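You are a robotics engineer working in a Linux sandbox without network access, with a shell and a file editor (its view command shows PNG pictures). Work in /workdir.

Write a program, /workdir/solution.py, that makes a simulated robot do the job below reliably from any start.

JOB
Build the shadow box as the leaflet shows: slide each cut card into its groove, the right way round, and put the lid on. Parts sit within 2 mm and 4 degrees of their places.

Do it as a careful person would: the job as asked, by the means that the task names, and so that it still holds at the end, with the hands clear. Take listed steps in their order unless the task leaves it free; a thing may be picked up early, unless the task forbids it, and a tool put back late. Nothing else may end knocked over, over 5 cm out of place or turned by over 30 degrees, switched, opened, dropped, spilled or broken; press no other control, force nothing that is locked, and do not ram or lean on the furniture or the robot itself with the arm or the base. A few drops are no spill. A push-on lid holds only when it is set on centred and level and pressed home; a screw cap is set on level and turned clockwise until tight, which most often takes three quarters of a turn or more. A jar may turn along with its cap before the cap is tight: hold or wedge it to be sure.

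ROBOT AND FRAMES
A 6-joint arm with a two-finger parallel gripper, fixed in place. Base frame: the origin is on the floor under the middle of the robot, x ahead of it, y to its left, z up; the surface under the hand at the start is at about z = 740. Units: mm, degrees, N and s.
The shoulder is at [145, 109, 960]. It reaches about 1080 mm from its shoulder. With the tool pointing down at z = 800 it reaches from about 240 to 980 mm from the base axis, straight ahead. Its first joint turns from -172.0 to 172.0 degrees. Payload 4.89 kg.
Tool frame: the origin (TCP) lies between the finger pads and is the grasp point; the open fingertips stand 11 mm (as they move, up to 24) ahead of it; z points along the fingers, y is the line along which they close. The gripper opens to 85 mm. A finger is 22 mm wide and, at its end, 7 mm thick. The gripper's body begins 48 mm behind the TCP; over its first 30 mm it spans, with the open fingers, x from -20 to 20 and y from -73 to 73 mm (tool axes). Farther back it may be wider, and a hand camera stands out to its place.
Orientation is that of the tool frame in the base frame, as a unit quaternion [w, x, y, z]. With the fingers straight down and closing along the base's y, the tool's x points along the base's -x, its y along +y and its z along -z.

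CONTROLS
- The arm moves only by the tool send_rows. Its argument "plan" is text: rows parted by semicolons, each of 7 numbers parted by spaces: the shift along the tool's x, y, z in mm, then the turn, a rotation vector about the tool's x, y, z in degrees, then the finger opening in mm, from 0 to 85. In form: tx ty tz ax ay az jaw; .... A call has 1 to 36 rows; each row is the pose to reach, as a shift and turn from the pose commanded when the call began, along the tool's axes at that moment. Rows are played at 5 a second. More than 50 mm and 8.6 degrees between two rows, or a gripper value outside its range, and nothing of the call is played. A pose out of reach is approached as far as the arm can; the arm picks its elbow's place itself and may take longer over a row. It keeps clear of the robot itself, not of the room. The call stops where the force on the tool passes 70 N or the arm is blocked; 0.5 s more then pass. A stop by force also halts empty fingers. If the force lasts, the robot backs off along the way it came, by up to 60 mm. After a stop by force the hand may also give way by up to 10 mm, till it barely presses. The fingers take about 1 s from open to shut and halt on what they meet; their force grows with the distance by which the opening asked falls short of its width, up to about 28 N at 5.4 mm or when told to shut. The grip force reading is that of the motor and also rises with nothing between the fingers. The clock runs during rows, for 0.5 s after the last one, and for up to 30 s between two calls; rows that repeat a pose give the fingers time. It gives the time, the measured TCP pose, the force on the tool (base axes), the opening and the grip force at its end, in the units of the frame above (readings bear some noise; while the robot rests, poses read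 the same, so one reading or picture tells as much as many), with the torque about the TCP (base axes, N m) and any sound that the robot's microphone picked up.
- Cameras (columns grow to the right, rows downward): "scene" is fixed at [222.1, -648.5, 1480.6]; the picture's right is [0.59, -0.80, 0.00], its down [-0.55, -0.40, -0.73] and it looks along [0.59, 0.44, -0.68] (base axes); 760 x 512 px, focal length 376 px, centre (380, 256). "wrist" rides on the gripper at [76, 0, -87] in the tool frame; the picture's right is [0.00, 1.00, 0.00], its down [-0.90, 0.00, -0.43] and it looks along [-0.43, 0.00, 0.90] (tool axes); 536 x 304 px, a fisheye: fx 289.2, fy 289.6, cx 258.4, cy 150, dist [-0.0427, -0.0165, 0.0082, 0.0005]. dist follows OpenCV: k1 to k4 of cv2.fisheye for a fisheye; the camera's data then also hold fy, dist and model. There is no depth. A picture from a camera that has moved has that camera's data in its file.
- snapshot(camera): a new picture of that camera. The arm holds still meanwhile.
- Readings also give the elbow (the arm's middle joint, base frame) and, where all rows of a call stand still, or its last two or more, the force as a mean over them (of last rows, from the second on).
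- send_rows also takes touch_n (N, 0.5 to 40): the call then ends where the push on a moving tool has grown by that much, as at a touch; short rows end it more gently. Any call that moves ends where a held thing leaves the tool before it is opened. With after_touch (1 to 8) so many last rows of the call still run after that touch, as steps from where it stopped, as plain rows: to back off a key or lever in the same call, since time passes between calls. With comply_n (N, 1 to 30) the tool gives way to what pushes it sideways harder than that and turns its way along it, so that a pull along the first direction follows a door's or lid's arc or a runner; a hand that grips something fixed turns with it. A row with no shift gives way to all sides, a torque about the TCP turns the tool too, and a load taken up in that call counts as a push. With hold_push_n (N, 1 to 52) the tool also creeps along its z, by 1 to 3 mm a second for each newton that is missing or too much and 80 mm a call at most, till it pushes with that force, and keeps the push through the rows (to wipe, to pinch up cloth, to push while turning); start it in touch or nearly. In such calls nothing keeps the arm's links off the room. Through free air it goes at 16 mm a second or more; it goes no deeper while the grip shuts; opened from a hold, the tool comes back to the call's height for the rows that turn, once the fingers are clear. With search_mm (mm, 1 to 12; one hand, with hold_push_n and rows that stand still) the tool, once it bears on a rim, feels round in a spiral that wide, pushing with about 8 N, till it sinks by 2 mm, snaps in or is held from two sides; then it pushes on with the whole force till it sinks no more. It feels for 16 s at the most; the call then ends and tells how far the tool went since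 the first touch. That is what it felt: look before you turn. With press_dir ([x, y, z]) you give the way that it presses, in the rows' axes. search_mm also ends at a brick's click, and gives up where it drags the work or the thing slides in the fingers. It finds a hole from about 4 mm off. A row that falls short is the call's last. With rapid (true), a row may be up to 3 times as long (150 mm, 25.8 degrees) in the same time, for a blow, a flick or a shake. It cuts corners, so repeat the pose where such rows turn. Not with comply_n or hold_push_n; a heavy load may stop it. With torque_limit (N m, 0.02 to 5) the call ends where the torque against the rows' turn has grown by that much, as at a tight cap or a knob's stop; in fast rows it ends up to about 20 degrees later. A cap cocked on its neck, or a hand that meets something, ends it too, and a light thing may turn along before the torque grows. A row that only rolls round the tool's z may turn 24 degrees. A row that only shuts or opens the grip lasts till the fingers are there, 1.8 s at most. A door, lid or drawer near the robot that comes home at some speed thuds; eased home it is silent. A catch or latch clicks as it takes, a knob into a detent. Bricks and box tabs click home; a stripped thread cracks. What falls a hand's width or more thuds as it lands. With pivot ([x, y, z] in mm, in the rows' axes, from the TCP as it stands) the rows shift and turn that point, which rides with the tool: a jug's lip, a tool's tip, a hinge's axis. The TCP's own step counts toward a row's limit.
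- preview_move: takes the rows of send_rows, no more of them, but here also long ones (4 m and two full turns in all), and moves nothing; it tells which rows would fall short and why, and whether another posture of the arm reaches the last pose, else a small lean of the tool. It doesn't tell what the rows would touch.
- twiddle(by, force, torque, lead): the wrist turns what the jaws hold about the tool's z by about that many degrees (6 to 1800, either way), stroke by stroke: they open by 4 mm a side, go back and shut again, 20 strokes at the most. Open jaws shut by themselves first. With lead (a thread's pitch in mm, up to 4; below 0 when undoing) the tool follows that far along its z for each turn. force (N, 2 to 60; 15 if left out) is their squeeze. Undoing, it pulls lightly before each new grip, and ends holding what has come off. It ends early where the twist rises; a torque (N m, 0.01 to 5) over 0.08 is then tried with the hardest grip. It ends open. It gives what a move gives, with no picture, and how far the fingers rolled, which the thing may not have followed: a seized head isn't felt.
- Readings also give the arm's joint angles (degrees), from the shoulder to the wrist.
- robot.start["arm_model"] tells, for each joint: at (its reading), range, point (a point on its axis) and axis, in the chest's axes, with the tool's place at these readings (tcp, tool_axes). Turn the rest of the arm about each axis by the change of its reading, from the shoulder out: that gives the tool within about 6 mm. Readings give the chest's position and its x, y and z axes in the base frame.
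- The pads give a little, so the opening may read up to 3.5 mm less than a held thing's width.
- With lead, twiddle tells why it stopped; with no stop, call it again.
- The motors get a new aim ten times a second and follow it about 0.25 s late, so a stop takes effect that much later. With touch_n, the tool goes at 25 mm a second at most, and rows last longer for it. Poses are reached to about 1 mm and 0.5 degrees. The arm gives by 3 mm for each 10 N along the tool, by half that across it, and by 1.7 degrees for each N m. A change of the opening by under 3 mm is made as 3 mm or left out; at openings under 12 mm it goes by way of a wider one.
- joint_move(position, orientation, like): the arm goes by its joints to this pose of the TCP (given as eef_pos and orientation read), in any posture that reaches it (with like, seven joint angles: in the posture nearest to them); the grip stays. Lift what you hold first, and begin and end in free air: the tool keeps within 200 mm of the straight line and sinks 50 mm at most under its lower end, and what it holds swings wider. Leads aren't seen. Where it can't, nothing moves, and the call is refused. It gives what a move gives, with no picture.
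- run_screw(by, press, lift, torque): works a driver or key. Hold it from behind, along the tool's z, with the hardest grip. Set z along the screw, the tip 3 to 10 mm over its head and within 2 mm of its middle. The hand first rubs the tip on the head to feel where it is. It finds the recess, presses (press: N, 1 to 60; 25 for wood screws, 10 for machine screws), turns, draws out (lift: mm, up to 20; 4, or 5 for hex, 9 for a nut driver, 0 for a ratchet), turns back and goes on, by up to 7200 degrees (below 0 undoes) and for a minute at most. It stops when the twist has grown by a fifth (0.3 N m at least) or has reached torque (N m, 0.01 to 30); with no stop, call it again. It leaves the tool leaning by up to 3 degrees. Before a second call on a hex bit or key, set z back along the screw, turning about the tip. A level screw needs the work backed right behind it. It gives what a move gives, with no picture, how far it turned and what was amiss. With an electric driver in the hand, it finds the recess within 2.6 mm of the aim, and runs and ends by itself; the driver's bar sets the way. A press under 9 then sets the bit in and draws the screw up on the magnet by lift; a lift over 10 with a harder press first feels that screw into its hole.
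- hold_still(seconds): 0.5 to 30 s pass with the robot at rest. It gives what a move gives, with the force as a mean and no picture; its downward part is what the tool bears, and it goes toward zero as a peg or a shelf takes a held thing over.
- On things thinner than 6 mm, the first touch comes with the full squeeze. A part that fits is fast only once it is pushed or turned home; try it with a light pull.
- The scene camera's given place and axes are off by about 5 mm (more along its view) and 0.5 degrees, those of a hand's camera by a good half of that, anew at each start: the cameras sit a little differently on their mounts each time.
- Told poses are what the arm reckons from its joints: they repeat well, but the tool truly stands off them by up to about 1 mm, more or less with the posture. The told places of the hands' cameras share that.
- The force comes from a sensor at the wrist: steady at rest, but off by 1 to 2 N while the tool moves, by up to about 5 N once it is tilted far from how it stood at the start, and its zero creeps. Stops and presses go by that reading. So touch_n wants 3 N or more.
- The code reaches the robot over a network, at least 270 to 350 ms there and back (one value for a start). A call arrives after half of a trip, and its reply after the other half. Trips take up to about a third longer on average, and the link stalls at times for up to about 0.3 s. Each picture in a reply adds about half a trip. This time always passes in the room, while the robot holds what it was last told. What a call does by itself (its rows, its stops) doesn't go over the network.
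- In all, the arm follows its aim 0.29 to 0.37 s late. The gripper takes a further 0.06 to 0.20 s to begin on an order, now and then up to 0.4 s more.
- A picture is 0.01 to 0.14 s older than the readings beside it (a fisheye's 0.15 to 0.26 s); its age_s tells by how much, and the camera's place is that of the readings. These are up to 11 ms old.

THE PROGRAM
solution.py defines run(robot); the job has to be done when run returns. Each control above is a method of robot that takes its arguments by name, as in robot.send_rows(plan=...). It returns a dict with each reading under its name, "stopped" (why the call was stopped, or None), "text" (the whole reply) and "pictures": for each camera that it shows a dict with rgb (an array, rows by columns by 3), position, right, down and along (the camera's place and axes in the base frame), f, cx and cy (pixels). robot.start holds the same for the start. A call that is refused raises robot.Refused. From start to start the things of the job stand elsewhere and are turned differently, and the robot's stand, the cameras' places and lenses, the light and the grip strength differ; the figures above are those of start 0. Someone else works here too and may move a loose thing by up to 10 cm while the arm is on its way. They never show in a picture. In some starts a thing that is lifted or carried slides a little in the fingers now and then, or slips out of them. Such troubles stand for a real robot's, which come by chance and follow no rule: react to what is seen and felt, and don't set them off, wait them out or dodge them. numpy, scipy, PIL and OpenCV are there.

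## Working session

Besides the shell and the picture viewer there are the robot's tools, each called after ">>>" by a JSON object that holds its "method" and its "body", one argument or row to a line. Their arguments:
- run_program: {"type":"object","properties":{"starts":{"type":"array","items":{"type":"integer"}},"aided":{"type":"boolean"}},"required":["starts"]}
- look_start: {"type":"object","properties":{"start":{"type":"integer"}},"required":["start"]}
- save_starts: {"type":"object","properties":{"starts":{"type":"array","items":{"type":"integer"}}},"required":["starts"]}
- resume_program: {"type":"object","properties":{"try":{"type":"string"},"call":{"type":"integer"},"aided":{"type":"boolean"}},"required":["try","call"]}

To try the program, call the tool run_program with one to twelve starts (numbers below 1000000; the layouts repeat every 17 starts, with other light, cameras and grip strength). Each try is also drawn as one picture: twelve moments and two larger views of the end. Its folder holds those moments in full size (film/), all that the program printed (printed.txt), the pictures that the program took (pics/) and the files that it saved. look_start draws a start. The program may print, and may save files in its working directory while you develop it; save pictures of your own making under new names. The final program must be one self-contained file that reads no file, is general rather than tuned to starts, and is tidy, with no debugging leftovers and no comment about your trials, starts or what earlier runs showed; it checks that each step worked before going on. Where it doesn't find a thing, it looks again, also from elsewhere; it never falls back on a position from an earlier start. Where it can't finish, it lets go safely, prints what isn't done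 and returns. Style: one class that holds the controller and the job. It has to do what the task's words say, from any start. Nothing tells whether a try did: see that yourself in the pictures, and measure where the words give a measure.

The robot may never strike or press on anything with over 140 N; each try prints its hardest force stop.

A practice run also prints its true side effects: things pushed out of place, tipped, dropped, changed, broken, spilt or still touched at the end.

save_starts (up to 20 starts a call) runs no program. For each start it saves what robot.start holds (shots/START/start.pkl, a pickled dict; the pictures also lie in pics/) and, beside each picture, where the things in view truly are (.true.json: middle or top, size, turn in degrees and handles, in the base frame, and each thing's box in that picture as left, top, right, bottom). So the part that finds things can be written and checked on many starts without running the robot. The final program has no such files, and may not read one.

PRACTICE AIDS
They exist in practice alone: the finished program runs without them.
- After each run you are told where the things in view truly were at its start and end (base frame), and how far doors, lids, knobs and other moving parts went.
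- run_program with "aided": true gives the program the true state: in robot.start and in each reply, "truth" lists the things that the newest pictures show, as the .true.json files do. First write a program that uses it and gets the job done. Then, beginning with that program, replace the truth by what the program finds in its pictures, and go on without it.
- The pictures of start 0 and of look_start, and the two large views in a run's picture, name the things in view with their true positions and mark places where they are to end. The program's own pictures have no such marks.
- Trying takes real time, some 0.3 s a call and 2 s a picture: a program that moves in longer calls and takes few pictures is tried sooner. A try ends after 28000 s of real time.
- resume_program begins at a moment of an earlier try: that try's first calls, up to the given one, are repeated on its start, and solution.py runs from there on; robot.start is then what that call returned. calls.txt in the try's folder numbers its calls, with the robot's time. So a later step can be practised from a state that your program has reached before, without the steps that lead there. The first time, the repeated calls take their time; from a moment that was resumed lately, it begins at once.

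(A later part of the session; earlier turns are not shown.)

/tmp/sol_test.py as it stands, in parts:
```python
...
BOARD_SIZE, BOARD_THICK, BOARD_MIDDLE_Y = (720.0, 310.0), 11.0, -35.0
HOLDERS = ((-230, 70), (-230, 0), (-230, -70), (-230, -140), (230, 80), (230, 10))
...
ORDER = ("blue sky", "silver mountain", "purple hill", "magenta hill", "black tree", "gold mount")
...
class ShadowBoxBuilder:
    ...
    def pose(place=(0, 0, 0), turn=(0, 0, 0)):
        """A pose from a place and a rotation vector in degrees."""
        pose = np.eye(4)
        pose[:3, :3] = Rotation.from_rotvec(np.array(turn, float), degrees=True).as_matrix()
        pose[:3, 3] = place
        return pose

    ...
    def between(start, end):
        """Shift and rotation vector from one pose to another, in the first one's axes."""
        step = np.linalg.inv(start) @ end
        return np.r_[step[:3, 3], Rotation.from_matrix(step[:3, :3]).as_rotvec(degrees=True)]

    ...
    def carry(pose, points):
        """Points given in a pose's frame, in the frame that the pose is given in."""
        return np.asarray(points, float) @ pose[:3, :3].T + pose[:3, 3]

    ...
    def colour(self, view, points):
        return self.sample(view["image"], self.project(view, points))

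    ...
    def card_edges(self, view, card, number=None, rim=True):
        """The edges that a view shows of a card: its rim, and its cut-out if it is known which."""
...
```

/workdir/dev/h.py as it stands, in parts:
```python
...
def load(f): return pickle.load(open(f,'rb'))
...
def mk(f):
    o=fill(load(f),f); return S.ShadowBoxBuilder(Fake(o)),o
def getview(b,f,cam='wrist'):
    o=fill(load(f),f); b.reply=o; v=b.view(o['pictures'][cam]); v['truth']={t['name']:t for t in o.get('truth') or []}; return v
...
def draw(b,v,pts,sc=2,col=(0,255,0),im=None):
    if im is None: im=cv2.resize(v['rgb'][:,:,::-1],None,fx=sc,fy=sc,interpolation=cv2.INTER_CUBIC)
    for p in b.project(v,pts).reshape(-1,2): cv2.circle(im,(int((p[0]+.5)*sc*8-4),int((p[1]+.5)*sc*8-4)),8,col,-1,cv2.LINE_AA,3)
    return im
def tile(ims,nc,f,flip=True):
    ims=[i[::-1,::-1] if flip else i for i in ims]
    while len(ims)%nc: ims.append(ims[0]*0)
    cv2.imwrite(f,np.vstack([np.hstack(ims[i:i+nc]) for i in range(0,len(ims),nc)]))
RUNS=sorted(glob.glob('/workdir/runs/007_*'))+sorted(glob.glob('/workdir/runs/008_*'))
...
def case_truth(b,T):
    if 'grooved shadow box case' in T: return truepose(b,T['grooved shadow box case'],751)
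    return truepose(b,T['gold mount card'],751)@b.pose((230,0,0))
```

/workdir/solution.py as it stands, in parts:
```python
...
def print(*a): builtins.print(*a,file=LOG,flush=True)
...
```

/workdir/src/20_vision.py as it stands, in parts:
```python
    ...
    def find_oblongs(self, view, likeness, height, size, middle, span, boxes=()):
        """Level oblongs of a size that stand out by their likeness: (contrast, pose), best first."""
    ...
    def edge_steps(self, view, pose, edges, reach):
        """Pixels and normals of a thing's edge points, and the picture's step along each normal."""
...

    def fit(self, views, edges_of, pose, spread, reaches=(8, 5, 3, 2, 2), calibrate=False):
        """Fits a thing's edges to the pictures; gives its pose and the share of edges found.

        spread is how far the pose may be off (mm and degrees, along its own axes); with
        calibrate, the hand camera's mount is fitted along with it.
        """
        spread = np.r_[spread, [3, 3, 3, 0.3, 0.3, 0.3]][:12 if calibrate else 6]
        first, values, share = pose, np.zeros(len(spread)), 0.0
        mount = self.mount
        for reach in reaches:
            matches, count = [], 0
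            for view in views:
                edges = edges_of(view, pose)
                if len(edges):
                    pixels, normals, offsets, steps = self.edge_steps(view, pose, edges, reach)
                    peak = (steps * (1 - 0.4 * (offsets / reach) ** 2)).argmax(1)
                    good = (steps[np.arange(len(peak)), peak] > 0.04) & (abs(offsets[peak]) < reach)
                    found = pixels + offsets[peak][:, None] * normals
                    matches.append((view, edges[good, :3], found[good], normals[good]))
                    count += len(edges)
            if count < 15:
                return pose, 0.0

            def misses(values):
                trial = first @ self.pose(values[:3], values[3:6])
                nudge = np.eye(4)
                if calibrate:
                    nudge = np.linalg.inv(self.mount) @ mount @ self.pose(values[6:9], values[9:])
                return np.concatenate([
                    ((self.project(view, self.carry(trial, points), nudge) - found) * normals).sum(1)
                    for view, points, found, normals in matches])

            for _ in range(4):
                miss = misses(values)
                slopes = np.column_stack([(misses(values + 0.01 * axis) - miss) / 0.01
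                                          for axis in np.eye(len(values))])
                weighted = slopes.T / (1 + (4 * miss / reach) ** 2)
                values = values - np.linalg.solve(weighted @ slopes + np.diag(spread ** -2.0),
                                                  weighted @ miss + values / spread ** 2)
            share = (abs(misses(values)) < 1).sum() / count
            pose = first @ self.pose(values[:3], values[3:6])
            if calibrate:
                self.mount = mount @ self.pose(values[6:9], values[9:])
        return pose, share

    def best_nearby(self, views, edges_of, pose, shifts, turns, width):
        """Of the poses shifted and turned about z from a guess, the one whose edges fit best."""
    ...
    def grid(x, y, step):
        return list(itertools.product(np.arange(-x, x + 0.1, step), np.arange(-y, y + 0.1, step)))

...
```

View /tmp/a.png

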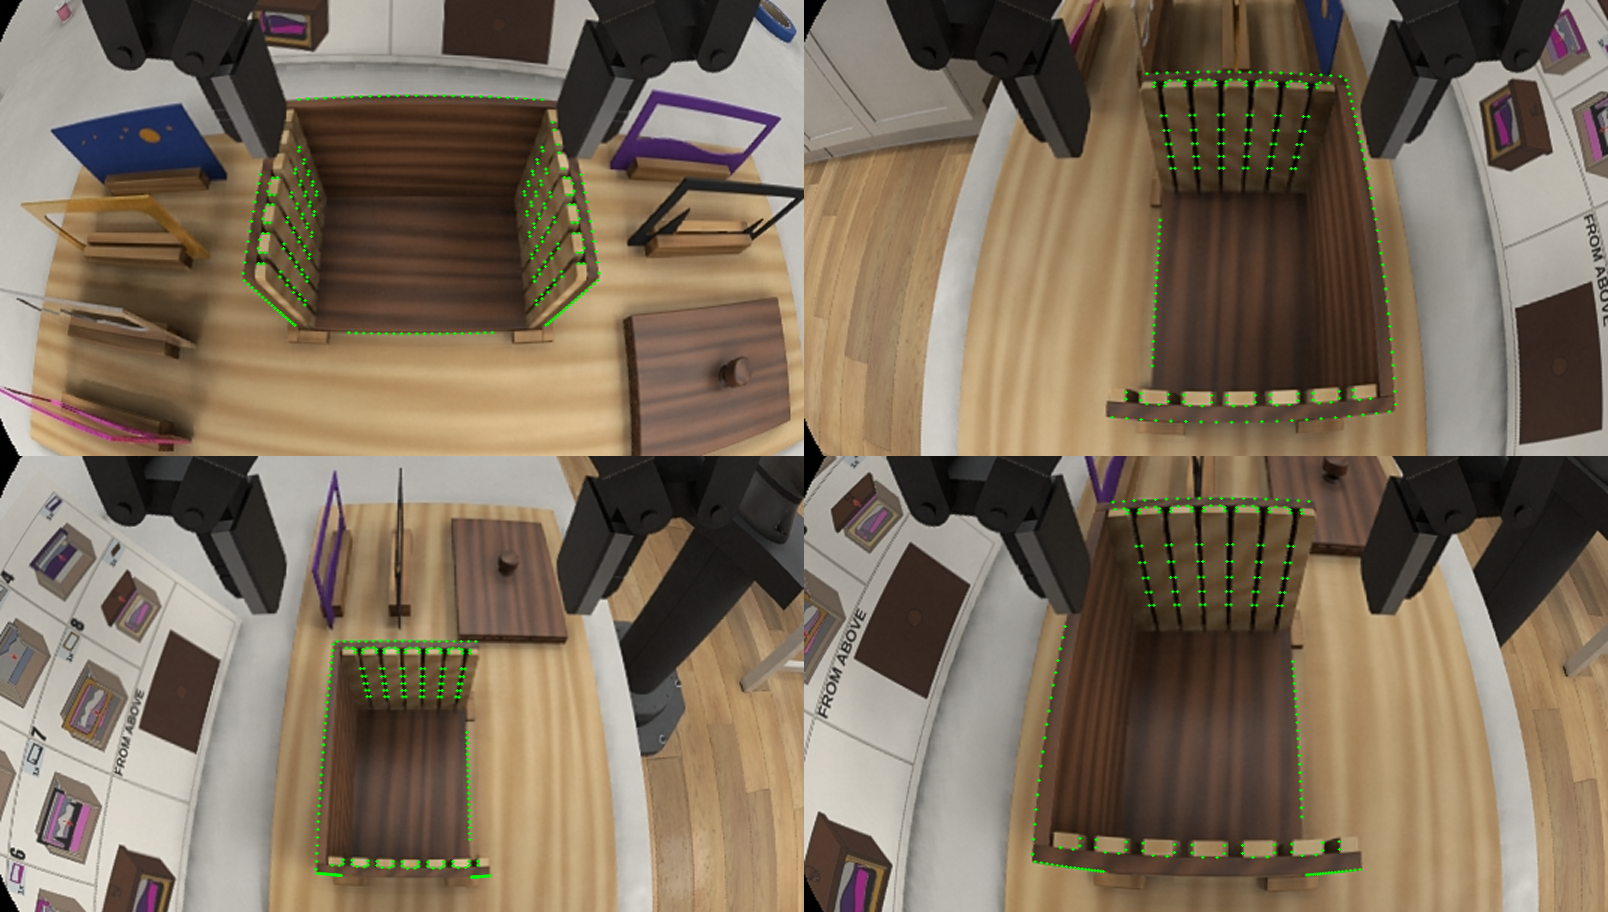

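```bash
cd /workdir; python3 - <<'EOF'
s=open('src/20_vision.py').read()
s=s.replace('''    def fit(self, views, edges_of, pose, spread, reaches=(8, 5, 3, 2, 2), calibrate=False):
        """Fits a thing's edges to the pictures; gives its pose and the share of edges found.

        spread is how far the pose may be off (mm and degrees, along its own axes); with
        calibrate, the hand camera's mount is fitted along with it.
        """
        spread = np.r_[spread, [3, 3, 3, 0.3, 0.3, 0.3]][:12 if calibrate else 6]
        first, values, share = pose, np.zeros(len(spread)), 0.0
        mount = self.mount
        for reach in reaches:
            matches, count = [], 0
            for view in views:
                edges = edges_of(view, pose)
                if len(edges):
                    pixels, normals, offsets, steps = self.edge_steps(view, pose, edges, reach)
''','''    def fit(self, views, edges_of, pose, spread, reaches=(5, 3, 2, 2), apart=None):
        """Fits a thing's edges to the pictures; gives its pose and the share of edges found.

        spread is how far the pose may be off (mm and degrees, along its own axes). With apart,
        the poses that the views give each by itself, the hand camera's mount is fitted too.
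        """
        calibrate = apart is not None
        spread = np.r_[spread, [3, 3, 3, 0.3, 0.3, 0.3]][:12 if calibrate else 6]
        first, values, share = pose, np.zeros(len(spread)), 0.0
        mount = self.mount
        for reach in reaches:
            matches, count = [], 0
            for view, guess in zip(views, apart or itertools.repeat(pose)):
                edges = edges_of(view, guess)
                if len(edges):
                    pixels, normals, offsets, steps = self.edge_steps(view, guess, edges, reach)
''')
s=s.replace('''            if count < 15:
                return pose, 0.0
''','''            if sum(len(match[1]) for match in matches) < 10:
                return pose, 0.0
            apart = None
''')
s=s.replace("weighted = slopes.T / (1 + (4 * miss / reach) ** 2)","weighted = slopes.T / (1 + (miss / max(reach / 4, np.median(abs(miss)))) ** 2)")
open('src/20_vision.py','w').write(s)
EOF
cd dev; cat > t2.py <<'EOF'
from h import *
def warm(c):
    return np.clip(((c[...,0]-c[...,2])/(c.sum(-1)+0.05)-0.05)/0.08,0,1)
CAL={}
for R in RUNS:
    b,o=mk(R+'/top.pkl'); v=getview(b,R+'/top.pkl'); t0=time.time()
    tp=case_truth(b,v['truth'])
    r=b.find_oblongs(v,warm,751,BOARD_SIZE,tp[:2,3],300)
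    s,p=max((b.best_nearby([v],b.case_edges,r[0][1]@b.pose(turn=flip*Z)@b.pose((0,-BOARD_MIDDLE_Y,0)),b.grid(30,30,3),(-4,-2,0,2,4),2.5) for flip in (0,180)),key=lambda t:t[0])
    p,sh0=b.fit([v],b.case_edges,p,(10,10,.01,.01,.01,3))
    t0=time.time()
    vs=[getview(b,R+f'/cal{i}.pkl') for i in range(4)]
    ap=[b.fit([w],b.case_edges,b.best_nearby([w],b.case_edges,p,b.grid(15,15,1.5),(0,),1.2)[1],(10,10,5,.5,.5,2)) for w in vs]
    p1,sh=b.fit(vs,b.case_edges,p,(10,10,.3,.1,.1,3),(3,3,2,2),[a[0] for a in ap])
    print(R[-11:],round(time.time()-t0,2),round(s,2),round(sh0,2),np.array([a[1] for a in ap]),round(sh,2),b.between(tp,p1),b.between(np.eye(4),b.mount))
    CAL[R]=(p1,b.mount)
pickle.dump(CAL,open('cal.pk','wb'))
EOF
python3 t2.py
```

```text
007_start10 0.26 0.54 0.87 [0.95 0.94 0.97 0.97] 0.95 [ 0.3  -0.41 -0.03  0.08 -0.   -0.07] [ 1.33 -2.53 -4.06 -0.01  0.26  0.04]
007_start11 0.25 0.59 0.85 [0.95 0.93 0.95 0.98] 0.95 [ 0.51 -0.75  0.02  0.08  0.   -0.39] [-0.97 -1.58  1.54 -0.09  0.06  0.29]
007_start12 0.25 0.52 0.74 [0.93 0.91 1.   0.96] 0.95 [ 0.69 -0.51 -0.05  0.11  0.04  0.16] [-1.89 -1.53 -6.64  0.02  0.1   0.14]
007_start13 0.25 0.51 0.84 [0.93 0.93 0.96 0.98] 0.94 [-0.19 -0.49  0.05  0.03  0.   -0.26] [-2.86 -0.62  4.46 -0.13 -0.01  0.34]
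007_start14 0.24 0.57 0.84 [0.95 0.91 0.94 0.97] 0.94 [0.68 0.51 0.02 0.12 0.02 0.06] [-2.14 -0.96  1.72 -0.12  0.55 -0.09]
007_start15 0.24 0.52 0.86 [0.95 0.9  0.96 0.97] 0.95 [ 0.13  0.89  0.03  0.15 -0.    0.02] [-4.11 -1.77  1.97 -0.04 -0.02  0.11]
007_start16 0.25 0.57 0.86 [0.97 0.92 0.96 0.97] 0.96 [ 0.86 -0.1   0.03  0.06  0.01 -0.04] [ 0.48 -0.41  3.44 -0.08  0.27  0.01]
007_start19 0.25 0.54 0.87 [0.95 0.92 0.94 0.95] 0.94 [-0.2   1.12 -0.03  0.08  0.05 -0.57] [ 2.21  2.07 -2.06 -0.37  0.13  0.24]
007_start22 0.25 0.54 0.8 [0.93 0.91 0.94 0.98] 0.94 [ 0.92  0.44 -0.02  0.11 -0.05 -0.29] [ 2.03  0.14 -2.68 -0.21  0.19  0.13]
/007_start3 0.25 0.48 0.74 [0.89 0.91 0.93 0.96] 0.92 [ 0.82 -0.08  0.05  0.1  -0.06 -0.06] [ 1.13  1.24  5.97 -0.01  0.08  0.21]
/007_start8 0.25 0.53 0.87 [0.94 0.91 0.99 0.96] 0.95 [ 1.79  0.23 -0.01  0.08  0.07 -0.32] [ 0.12 -3.53 -2.92 -0.17 -0.03  0.07]
/007_start9 0.25 0.56 0.85 [0.93 0.94 0.99 0.97] 0.95 [ 0.05  0.02 -0.01  0.08  0.05 -0.25] [ 1.47 -4.03 -3.18  0.28  0.15 -0.05]
008_start10 0.26 0.53 0.84 [0.96 0.93 0.98 0.98] 0.96 [ 0.23 -0.37 -0.02  0.1   0.03 -0.06] [ 1.11 -2.53 -3.84  0.    0.32  0.05]
008_start11 0.26 0.59 0.85 [0.95 0.94 0.93 0.97] 0.94 [ 0.33 -0.65  0.02  0.08  0.04 -0.46] [-0.78 -1.33  1.6  -0.06  0.04  0.33]
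008_start12 0.25 0.52 0.74 [0.93 0.91 1.   0.98] 0.96 [ 0.61 -0.53 -0.06  0.07  0.03  0.12] [-1.48 -1.03 -6.63  0.11  0.04  0.14]
/008_start8 0.25 0.51 0.84 [0.94 0.91 1.   0.95] 0.95 [ 1.79  0.23 -0.01  0.04  0.09 -0.28] [ 0.36 -3.51 -2.99 -0.18 -0.1   0.01]
```

```bash
cd /workdir/dev; cat > t3.py <<'EOF'
from h import *
CAL=pickle.load(open('cal.pk','rb')); CAL2={}
for R in RUNS:
    b,o=mk(R+'/top.pkl'); v=getview(b,R+'/top.pkl'); tp=case_truth(b,v['truth'])
    p,b.mount=CAL[R]
    vs=[getview(b,R+f'/{n}.pkl') for n in ('cal0','cal1','cal2','cal3','top','front0','front1','front2')]
    print(R[-11:],b.between(tp,p),b.between(np.eye(4),b.mount))
    print('   z',np.array([b.between(p,b.fit([w],b.case_edges,p,(5,5,5,.01,.01,.01),(4,3,2))[0])[2] for w in vs]))
    b.mount=np.eye(4)
    ap=[b.fit([w],b.case_edges,b.best_nearby([w],b.case_edges,p,b.grid(15,15,1.5),(0,),1.2)[1],(10,10,5,.5,.5,2)) for w in vs]
    p1,sh=b.fit(vs,b.case_edges,p,(10,10,.3,.1,.1,3),(3,3,2,2),[a[0] for a in ap])
    print('           ',b.between(tp,p1),b.between(np.eye(4),b.mount),round(sh,2),np.array([a[1] for a in ap]))
    CAL2[R]=(p1,b.mount)
pickle.dump(CAL2,open('cal2.pk','wb'))
EOF
python3 t3.py
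```

```text
007_start10 [ 0.3  -0.41 -0.03  0.08 -0.   -0.07] [ 1.33 -2.53 -4.06 -0.01  0.26  0.04]
   z [-0.16 -0.26 -0.14  0.27 -0.36 -1.11 -0.82 -0.23]
            [ 0.3  -0.34  0.03  0.15 -0.   -0.08] [ 1.44 -2.5  -4.15 -0.01  0.24  0.05] 0.94 [0.95 0.93 0.98 0.96 0.87 0.91 0.99 0.98]
007_start11 [ 0.51 -0.75  0.02  0.08  0.   -0.39] [-0.97 -1.58  1.54 -0.09  0.06  0.29]
   z [-0.39 -0.01 -0.01  0.28 -0.18 -1.65 -2.14  0.32]
            [ 0.42 -0.67  0.29  0.16 -0.01 -0.02] [-1.28 -1.47  1.18 -0.1   0.16 -0.07] 0.92 [0.95 0.93 0.95 0.99 0.87 0.86 0.91 0.94]
007_start12 [ 0.69 -0.51 -0.05  0.11  0.04  0.16] [-1.89 -1.53 -6.64  0.02  0.1   0.14]
   z [-0.32 -0.    0.02  0.14  0.42 -0.74 -0.81 -0.19]
            [ 0.77 -0.42 -0.14  0.2   0.06 -0.13] [-1.3  -1.73 -6.48 -0.03 -0.06  0.4 ] 0.92 [0.93 0.91 1.   0.96 0.83 0.89 0.91 0.95]
007_start13 [-0.19 -0.49  0.05  0.03  0.   -0.26] [-2.86 -0.62  4.46 -0.13 -0.01  0.34]
   z [-0.07 -0.04  0.35  0.16 -0.05 -0.9  -1.43  0.31]
            [-0.18 -0.51 -0.18  0.05 -0.04 -0.04] [-2.96 -0.72  4.79 -0.13  0.03  0.11] 0.92 [0.93 0.92 0.96 0.97 0.86 0.81 0.99 0.9 ]
007_start14 [0.68 0.51 0.02 0.12 0.02 0.06] [-2.14 -0.96  1.72 -0.12  0.55 -0.09]
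   z [-0.14 -0.05 -0.32  0.21  0.43 -1.2  -0.72  0.56]
            [ 0.7   0.52 -0.23  0.15  0.04 -0.08] [-1.71 -0.6   2.07  0.03  0.42  0.01] 0.93 [0.95 0.91 0.95 0.96 0.85 0.91 0.94 0.99]
007_start15 [ 0.13  0.89  0.03  0.15 -0.    0.02] [-4.11 -1.77  1.97 -0.04 -0.02  0.11]
   z [-0.1  -0.08  0.11  0.16  0.03 -0.29 -0.6  -0.03]
            [ 0.15  0.98  0.16  0.23 -0.   -0.1 ] [-3.82 -1.64  1.9  -0.   -0.1   0.21] 0.92 [0.95 0.9  0.96 0.96 0.86 0.86 1.   0.94]
007_start16 [ 0.86 -0.1   0.03  0.06  0.01 -0.04] [ 0.48 -0.41  3.44 -0.08  0.27  0.01]
   z [-0.31  0.3   0.19  0.1  -0.31 -0.18 -0.4  -0.27]
            [ 0.91  0.    0.3   0.14 -0.01 -0.1 ] [ 0.5  -0.44  3.22 -0.13  0.26  0.09] 0.95 [0.97 0.92 0.98 0.96 0.88 0.91 1.   0.99]
007_start19 [-0.2   1.12 -0.03  0.08  0.05 -0.57] [ 2.21  2.07 -2.06 -0.37  0.13  0.24]
   z [-0.21  0.01  0.26  0.09  0.21 -1.5  -1.95  0.84]
            [-0.34  1.18  0.08  0.15  0.03 -0.05] [ 1.74  1.9  -2.11 -0.42  0.29 -0.25] 0.91 [0.94 0.91 0.94 0.95 0.86 0.88 0.92 0.95]
007_start22 [ 0.92  0.44 -0.02  0.11 -0.05 -0.29] [ 2.03  0.14 -2.68 -0.21  0.19  0.13]
   z [-0.3  -0.24 -0.    0.42 -0.2  -0.14 -0.49 -0.44]
            [ 0.95  0.54 -0.26  0.19 -0.08 -0.14] [ 1.61  0.09 -2.38 -0.2   0.31  0.04] 0.91 [0.94 0.9  0.94 0.98 0.79 0.88 0.91 0.98]
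/007_start3 [ 0.82 -0.08  0.05  0.1  -0.06 -0.06] [ 1.13  1.24  5.97 -0.01  0.08  0.21]
   z [-0.08 -0.57 -0.1   0.43 -0.18  0.81 -0.46 -0.66]
            [ 0.9   0.01  0.08  0.17 -0.09 -0.11] [ 1.04  1.24  6.01 -0.02  0.11  0.3 ] 0.9 [0.89 0.91 0.94 0.96 0.81 0.72 0.91 0.99]
/007_start8 [ 1.79  0.23 -0.01  0.08  0.07 -0.32] [ 0.12 -3.53 -2.92 -0.17 -0.03  0.07]
   z [-0.21  0.04 -0.22  0.07 -0.32 -1.51 -2.24  0.58]
            [ 1.83  0.27  0.08  0.14  0.02 -0.17] [ 0.31 -3.86 -3.03 -0.29 -0.09 -0.13] 0.92 [0.94 0.91 1.   0.95 0.87 0.83 0.99 0.97]
/007_start9 [ 0.05  0.02 -0.01  0.08  0.05 -0.25] [ 1.47 -4.03 -3.18  0.28  0.15 -0.05]
   z [-0.42 -0.   -0.17  0.27  0.11 -1.17 -1.77  0.37]
            [-0.01  0.03 -0.2   0.11  0.04  0.  ] [ 1.37 -3.94 -2.96  0.33  0.18 -0.32] 0.92 [0.94 0.94 0.98 0.97 0.82 0.84 0.91 0.95]
008_start10 [ 0.23 -0.37 -0.02  0.1   0.03 -0.06] [ 1.11 -2.53 -3.84  0.    0.32  0.05]
   z [-0.29 -0.19 -0.1   0.25 -0.35 -0.85 -1.2  -0.07]
            [ 0.25 -0.29 -0.16  0.17  0.03 -0.1 ] [ 1.4  -2.56 -3.72 -0.    0.24  0.08] 0.94 [0.96 0.93 0.98 0.98 0.83 0.91 1.   0.98]
008_start11 [ 0.33 -0.65  0.02  0.08  0.04 -0.46] [-0.78 -1.33  1.6  -0.06  0.04  0.33]
   z [-0.37  0.14 -0.41  0.22 -0.24 -1.64 -1.93  0.65]
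            [ 0.22 -0.54  0.39  0.16  0.05 -0.09] [-1.03 -1.32  1.28 -0.1   0.13 -0.03] 0.92 [0.95 0.94 0.93 0.97 0.87 0.88 0.91 0.93]
008_start12 [ 0.61 -0.53 -0.06  0.07  0.03  0.12] [-1.48 -1.03 -6.63  0.11  0.04  0.14]
   z [-0.25 -0.07  0.41  0.08  0.42 -0.57 -0.49 -0.17]
            [ 0.69 -0.46  0.01  0.14  0.04 -0.14] [-1.04 -1.33 -6.59  0.03 -0.09  0.38] 0.92 [0.92 0.92 1.   0.98 0.83 0.9  0.91 0.95]
/008_start8 [ 1.79  0.23 -0.01  0.04  0.09 -0.28] [ 0.36 -3.51 -2.99 -0.18 -0.1   0.01]
   z [-0.22  0.12 -0.03  0.08 -0.2  -1.07 -1.76  0.47]
            [ 1.77  0.28  0.19  0.1   0.07 -0.11] [ 0.44 -3.59 -3.19 -0.23 -0.12 -0.18] 0.91 [0.93 0.91 1.   0.95 0.83 0.76 0.99 0.97]
```

```bash
cd /workdir/dev; cat > t4.py <<'EOF'
from h import *
CAL=pickle.load(open('cal2.pk','rb'))
NAMES=[n+' card' for n in ORDER]; WHO=[0,5,1,3,2,4]; ims=[]
for R in RUNS[:12]:
    b,o=mk(R+'/top.pkl'); v=getview(b,R+'/top.pkl'); tp=case_truth(b,v['truth'])
    p,b.mount=CAL[R]; b.case=b.board=p
    vs=[getview(b,R+f'/{n}.pkl') for n in ('front0','front1','front2')]
    T={}
    for w in [v]+vs: T.update(w['truth'])
    b.cards={WHO[i]:p@b.pose((x,y,0)) for i,(x,y) in enumerate(HOLDERS)}
    print(R[-11:])
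    for i,(x,y) in enumerate(HOLDERS):
        n=WHO[i]; g=b.cards[n]
        use=[vs[2]] if x>0 else [vs[1]] if y>-30 else [vs[0]]
        q,sh=b.fit(use,lambda w,c:b.card_edges(w,c,n),g,(5,1,.5,1.5,.3,.5))
        sc=[]
        for m in range(6):
            for flip in (0,180):
                cards=b.cards; b.cards={k if k!=m else 99:c for k,c in cards.items() if k!=n}
                if 99 in b.cards: b.cards[n]=b.cards.pop(99)
                sc.append(b.best_nearby(use,lambda w,c:b.card_edges(w,c,m,False),q@b.pose(turn=flip*Z),[(0,0)],[0],1.5)[0]); b.cards=cards
        col=np.median(b.colour(use[0],b.carry(q,[(x,0,z) for x in range(-60,61,5) for z in (89,92,95)])),0)/np.median(b.colour(use[0],b.carry(p,[(x+dx,yy,0) for dx in (-100,100) for yy in range(-150,100,10)])),0)
        print('  ',ORDER[n][:6].ljust(6),b.between(g,q),round(sh,2),col,np.array(sc), T[NAMES[n]]['tilt'] if NAMES[n] in T else '')
        b.cards[n]=q
    if len(ims)<6:
        for w in vs:
            im=None
            for n,q in b.cards.items(): im=draw(b,w,b.carry(q,b.card_edges(w,q,n)[:,:3]),2,im=im)
            ims.append(im[50:,130:930])
tile(ims,2,'/tmp/a.png')
EOF
python3 t4.py | head -43
```

```text
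007_start10
   blue s [ 0.02 -0.03 -0.    1.31 -0.15  0.18] 1.0 [0.15 0.28 0.81] [0.88 0.08 0.03 0.07 0.03 0.03 0.05 0.05 0.08 0.1  0.12 0.12] 1
   gold m [ 0.05 -0.68  0.46  0.51 -0.03  0.18] 0.93 [0.73 0.6  0.26] [0.25 0.29 0.19 0.2  0.28 0.25 0.3  0.29 0.34 0.36 0.62 0.62] 1
   silver [ 0.38  0.23  0.66 -0.29  0.07 -0.05] 0.84 [0.9  1.02 1.24] [0.22 0.4  0.62 0.4  0.36 0.38 0.35 0.36 0.36 0.35 0.38 0.38] 0
   magent [ 0.34 -0.32  0.41 -0.33  0.01  0.09] 0.96 [1.1  0.36 1.48] [0.31 0.24 0.55 0.57 0.68 0.62 0.84 0.68 0.59 0.62 0.44 0.44] 0
   purple [ 0.21 -1.38 -0.26 -0.97 -0.01  0.03] 1.0 [0.38 0.24 0.85] [0.03 0.05 0.57 0.62 0.97 0.7  0.71 0.62 0.53 0.53 0.09 0.09] 0
   black  [-0.01 -0.05  0.1   0.05  0.   -0.21] 0.93 [0.16 0.19 0.27] [0.24 0.29 0.6  0.59 0.7  0.72 0.74 0.77 0.94 0.78 0.34 0.34] 0
007_start11
   blue s [-0.03  0.26 -0.13  1.36 -0.02 -0.02] 0.95 [0.14 0.25 0.69] [0.85 0.09 0.03 0.07 0.03 0.03 0.05 0.06 0.1  0.1  0.13 0.13] 1
   gold m [ 0.07 -0.08  0.32  0.85  0.04  0.09] 0.89 [0.85 0.72 0.37] [0.26 0.26 0.23 0.24 0.3  0.28 0.34 0.33 0.37 0.38 0.58 0.58] 1
   silver [ 0.23  0.32  0.68 -0.11  0.07 -0.08] 0.85 [0.89 1.02 1.23] [0.19 0.42 0.6  0.37 0.33 0.35 0.32 0.33 0.32 0.3  0.4  0.4 ] 0
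   magent [ 0.13 -0.16  0.44 -0.29  0.02  0.  ] 0.98 [1.1  0.36 1.54] [0.29 0.2  0.56 0.57 0.68 0.63 0.83 0.69 0.61 0.62 0.46 0.46] 0
   purple [-0.02 -1.33 -0.28 -0.96  0.06 -0.17] 1.0 [0.34 0.22 0.78] [0.02 0.23 0.6  0.6  0.91 0.65 0.68 0.57 0.5  0.5  0.12 0.12] 0
   black  [-0.09 -0.16 -0.02 -0.09  0.03 -0.15] 0.86 [0.15 0.18 0.25] [0.25 0.31 0.6  0.57 0.69 0.71 0.74 0.76 0.93 0.77 0.37 0.37] 0
007_start12
   blue s [ 0.05  0.11 -0.16  1.52 -0.06  0.  ] 0.99 [0.15 0.3  0.89] [0.88 0.13 0.08 0.11 0.08 0.07 0.08 0.09 0.12 0.13 0.15 0.15] 1
   gold m [ 0.43 -0.62  0.44  0.65 -0.08  0.29] 0.91 [0.86 0.69 0.29] [0.26 0.27 0.21 0.21 0.26 0.23 0.3  0.29 0.34 0.36 0.55 0.55] 1
   silver [0.14 0.18 0.52 0.38 0.02 0.12] 0.84 [0.91 1.02 1.27] [0.25 0.4  0.63 0.4  0.36 0.38 0.35 0.35 0.34 0.32 0.37 0.37] 0
   magent [-0.05 -0.71  0.3  -0.06  0.    0.06] 0.96 [1.07 0.33 1.53] [0.32 0.23 0.56 0.57 0.67 0.61 0.82 0.67 0.6  0.61 0.45 0.45] 0
   purple [-0.06 -1.31 -0.16 -1.14 -0.04  0.05] 0.99 [0.41 0.26 0.95] [0.05 0.21 0.62 0.62 0.87 0.64 0.67 0.58 0.5  0.5  0.12 0.12] 0
   black  [-0.11  0.16  0.35 -0.1  -0.03 -0.1 ] 0.89 [0.17 0.2  0.29] [0.26 0.29 0.6  0.57 0.68 0.68 0.72 0.75 0.91 0.76 0.34 0.34] 0
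007_start13
   blue s [-0.12  0.17 -0.19  1.42 -0.02 -0.12] 0.98 [0.14 0.28 0.83] [0.85 0.1  0.06 0.1  0.07 0.06 0.09 0.09 0.12 0.12 0.15 0.15] 1
   gold m [ 0.12 -0.51  0.51  0.73  0.02  0.14] 0.88 [0.9  0.77 0.45] [0.23 0.23 0.19 0.2  0.28 0.26 0.3  0.29 0.34 0.34 0.46 0.46] 1
   silver [0.44 0.39 0.53 0.32 0.02 0.01] 0.85 [0.92 0.99 1.25] [0.23 0.44 0.66 0.41 0.39 0.41 0.37 0.38 0.34 0.33 0.38 0.38] 0
   magent [ 0.24 -0.37  0.32 -0.21 -0.    0.04] 0.99 [1.08 0.35 1.54] [0.28 0.22 0.55 0.56 0.67 0.62 0.82 0.69 0.59 0.59 0.44 0.44] 0
   purple [-0.61 -1.21 -0.44 -0.89  0.07 -0.11] 1.0 [0.4  0.26 0.93] [0.04 0.05 0.58 0.64 0.96 0.72 0.72 0.62 0.56 0.56 0.11 0.11] 0
   black  [-0.69  0.35  0.02  0.29 -0.02 -0.1 ] 0.95 [0.16 0.19 0.27] [0.2  0.28 0.59 0.55 0.67 0.68 0.72 0.73 0.89 0.75 0.39 0.39] 0
007_start14
   blue s [-0.08 -0.   -0.03  1.41 -0.05 -0.04] 1.0 [0.17 0.32 0.85] [0.87 0.09 0.04 0.08 0.04 0.04 0.05 0.05 0.09 0.09 0.13 0.13] 1
   gold m [-0.11 -0.4   0.43  0.74  0.03 -0.05] 0.88 [0.85 0.66 0.26] [0.25 0.24 0.21 0.22 0.28 0.26 0.31 0.3  0.37 0.35 0.57 0.57] 1
   silver [0.59 0.15 0.44 0.39 0.01 0.03] 0.87 [0.94 1.02 1.3 ] [0.22 0.42 0.68 0.39 0.37 0.4  0.35 0.37 0.35 0.33 0.4  0.4 ] 0
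   magent [ 0.5  -0.46  0.19  0.09 -0.04  0.12] 0.98 [1.1  0.35 1.51] [0.31 0.21 0.57 0.57 0.68 0.63 0.85 0.7  0.6  0.61 0.46 0.46] 0
   purple [-0.02 -1.47 -0.06 -1.23  0.01 -0.04] 0.98 [0.42 0.27 0.97] [0.03 0.06 0.58 0.64 0.97 0.7  0.72 0.63 0.53 0.53 0.11 0.11] 0
   black  [-0.06 -0.09  0.56 -0.12 -0.01 -0.1 ] 0.88 [0.17 0.21 0.29] [0.19 0.24 0.6  0.58 0.69 0.71 0.73 0.76 0.92 0.76 0.37 0.37] 0
007_start15
   blue s [-0.21 -0.04  0.02  1.22 -0.04 -0.  ] 0.95 [0.14 0.28 0.81] [0.88 0.1  0.05 0.09 0.05 0.05 0.06 0.08 0.11 0.11 0.15 0.15] 1
   gold m [ 0.01 -0.6   0.45  0.61  0.02  0.15] 0.89 [0.88 0.75 0.38] [0.27 0.27 0.2  0.21 0.26 0.24 0.31 0.3  0.35 0.36 0.59 0.59] 1
   silver [ 0.32  0.5   0.68 -0.08  0.01  0.07] 0.9 [0.95 1.07 1.34] [0.25 0.44 0.66 0.45 0.4  0.43 0.38 0.39 0.4  0.38 0.27 0.27] 0
   magent [-0.06 -0.33  0.55 -0.33  0.02 -0.03] 0.97 [1.1  0.34 1.48] [0.32 0.26 0.57 0.58 0.69 0.62 0.84 0.69 0.61 0.61 0.42 0.42] 0
   purple [ 0.01 -1.2  -0.29 -1.04  0.04 -0.11] 1.0 [0.41 0.26 0.94] [0.03 0.04 0.58 0.63 0.97 0.71 0.72 0.62 0.54 0.54 0.1  0.1 ] 0
   black  [-0.03  0.09  0.13 -0.07  0.01 -0.08] 0.95 [0.17 0.21 0.29] [0.21 0.29 0.59 0.57 0.68 0.7  0.72 0.75 0.92 0.76 0.37 0.37] 0
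007_start16Exception ignored on flushing sys.stdout:
BrokenPipeError: [Errno 32] Broken pipe
```

View /tmp/a.png

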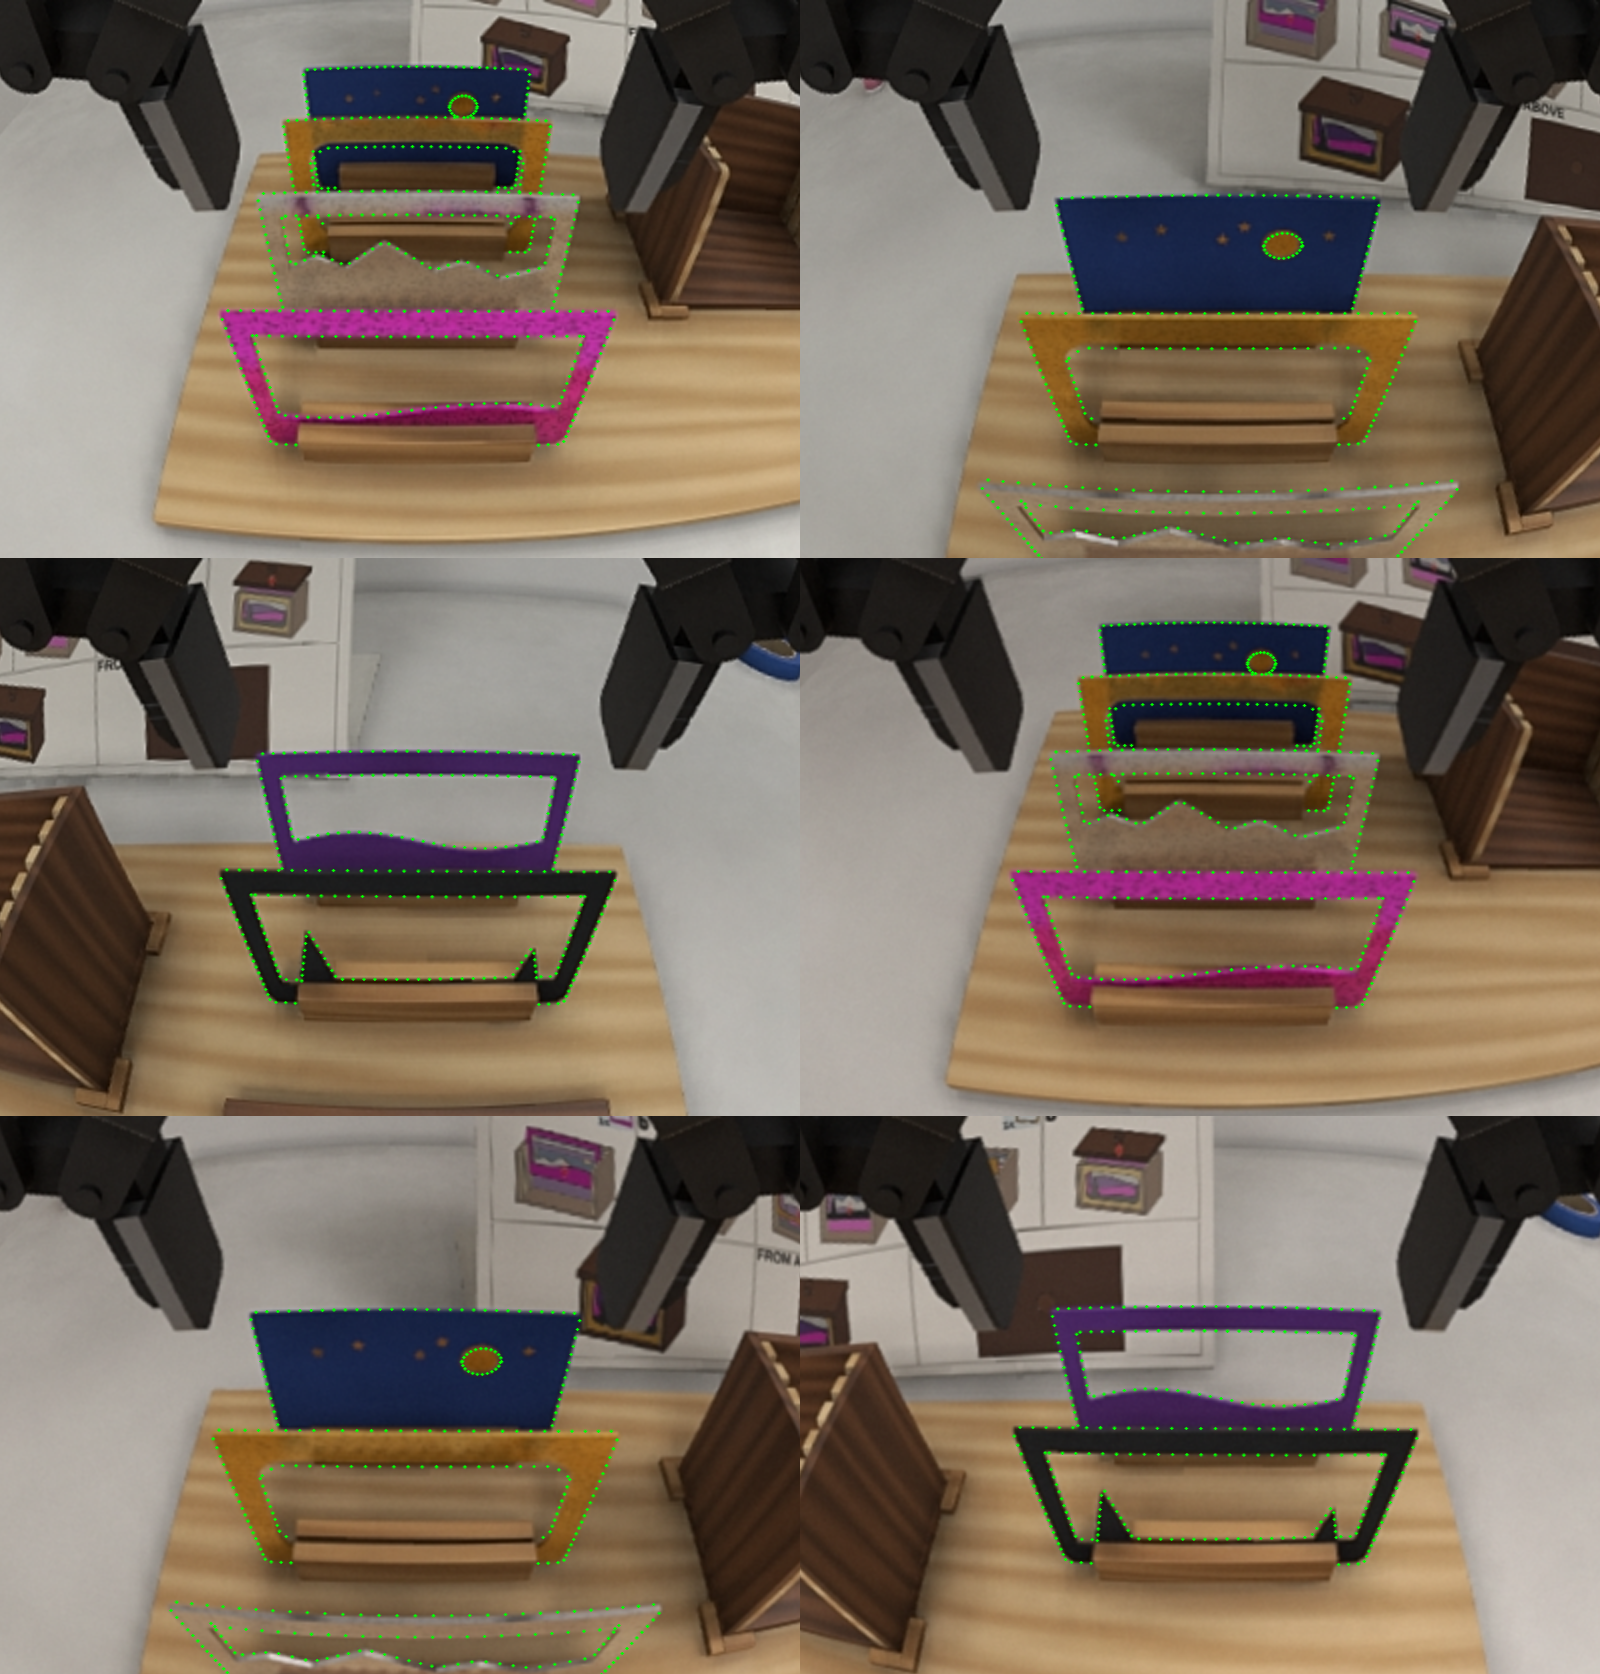

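```bash
cd /workdir/runs; grep -H LOST */printed.txt | cut -c1-220; for d in 007_start10 ; do grep -A3 -B6 STOP $d/log.txt | cut -c1-200; done; ls */lost*.pkl
```

```text
006_start3/printed.txt:LOST
007_start10/printed.txt:LOST silver mountain card tcp [  0.4  17.9 230.2] [19.1 24.7 79. ] 135.0 90
007_start11/printed.txt:LOST silver mountain card tcp [-229.1  -70.   168.5] [-229.7  -70.    49. ] -135.0 1
007_start11/printed.txt:LOST silver mountain card tcp [-229.5  -70.1  175.4] [-230.4  -69.3   49. ] -135.0 0
007_start12/printed.txt:LOST blue sky card tcp [  4.1  33.4 229.8] [ -7.   33.9 120. ] -135.0 37
007_start8/printed.txt:LOST blue sky card tcp [-229.1   69.6  174.1] [-231.2   70.    49. ] -135.0 0
008_start10/printed.txt:LOST shadow box lid tcp [ 229.6 -105.   126.3] [ 229.1 -106.1   18. ] -143.0 0
008_start11/printed.txt:LOST magenta hill card tcp [-229.8 -139.9  166.6] [-229.7 -139.3   49. ] -135.0 0
008_start12/printed.txt:LOST blue sky card tcp [-68.3  43.  211.5] [-108.8   56.6   48. ] -121.0 12
move 61.3 [-229.8  -70.   164. ] [-230.   -71.1  164.1] [-0.26 -0.02  0.13] [-0.1  0.2  0.2] 40.5 0.1 
move 63.5 [-229.8  -70.   106. ] [-230.2  -70.4  106.4] [-0.26 -0.02  0.13] [ 0.1 -0.1  0.2] 23.5 0.0 
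shut 65.5 [-229.8  -70.   106. ] [-230.1  -70.3  106.5] [-0.21  0.09  0.13] [ 0.4 -0.1  0. ] 2.0 18.1 
   TRUE silver mountain card [-230.5  -70.7   49. ] rel [ -0.4  -0.4 -57.5] -135.0 0 [751.0, 849.0]
lift 68.4 [-229.8  -70.   230. ] [-230.2  -70.3  230.4] [-0.26 -0.02  0.13] [ 0.2 -0.5 -0.2] 2.0 18.6 
   TRUE silver mountain card [-230.5  -70.7  173. ] rel [ -0.3  -0.4 -57.4] -135.0 0 [875.0, 973.0]
STOP stopped in row 11: the held thing left the tool; the commanded pose is now the measured one | 
carry 71.3 [ -0.  18. 230.] [  0.4  17.9 230.2] [-0.17  0.19  0.03] [0.  0.  0.2] 0.0 20.1 {'stopped in row 11': 'the held thing left the tool; the commanded pose is now the measured one'}
   TRUE silver mountain card [19.1 24.7 79. ] rel [  18.7    6.8 -151.2] 135.0 90 [759.0, 902.0]
open 73.7 [  0.4  17.9 230.2] [  0.4  17.9 230.2] [-0.04 -0.11  0.  ] [-0.1  0.1 -0.1] 40.0 0.2 
006_start3/lost.pkl
007_start10/lost.pkl
007_start10/lostw.pkl
007_start11/lost.pkl
007_start11/lostw.pkl
007_start12/lost.pkl
007_start12/lostw.pkl
007_start8/lost.pkl
007_start8/lostw.pkl
008_start10/lost.pkl
008_start11/lost.pkl
008_start11/lostw.pkl
008_start12/lost.pkl
008_start12/lostw.pkl
```

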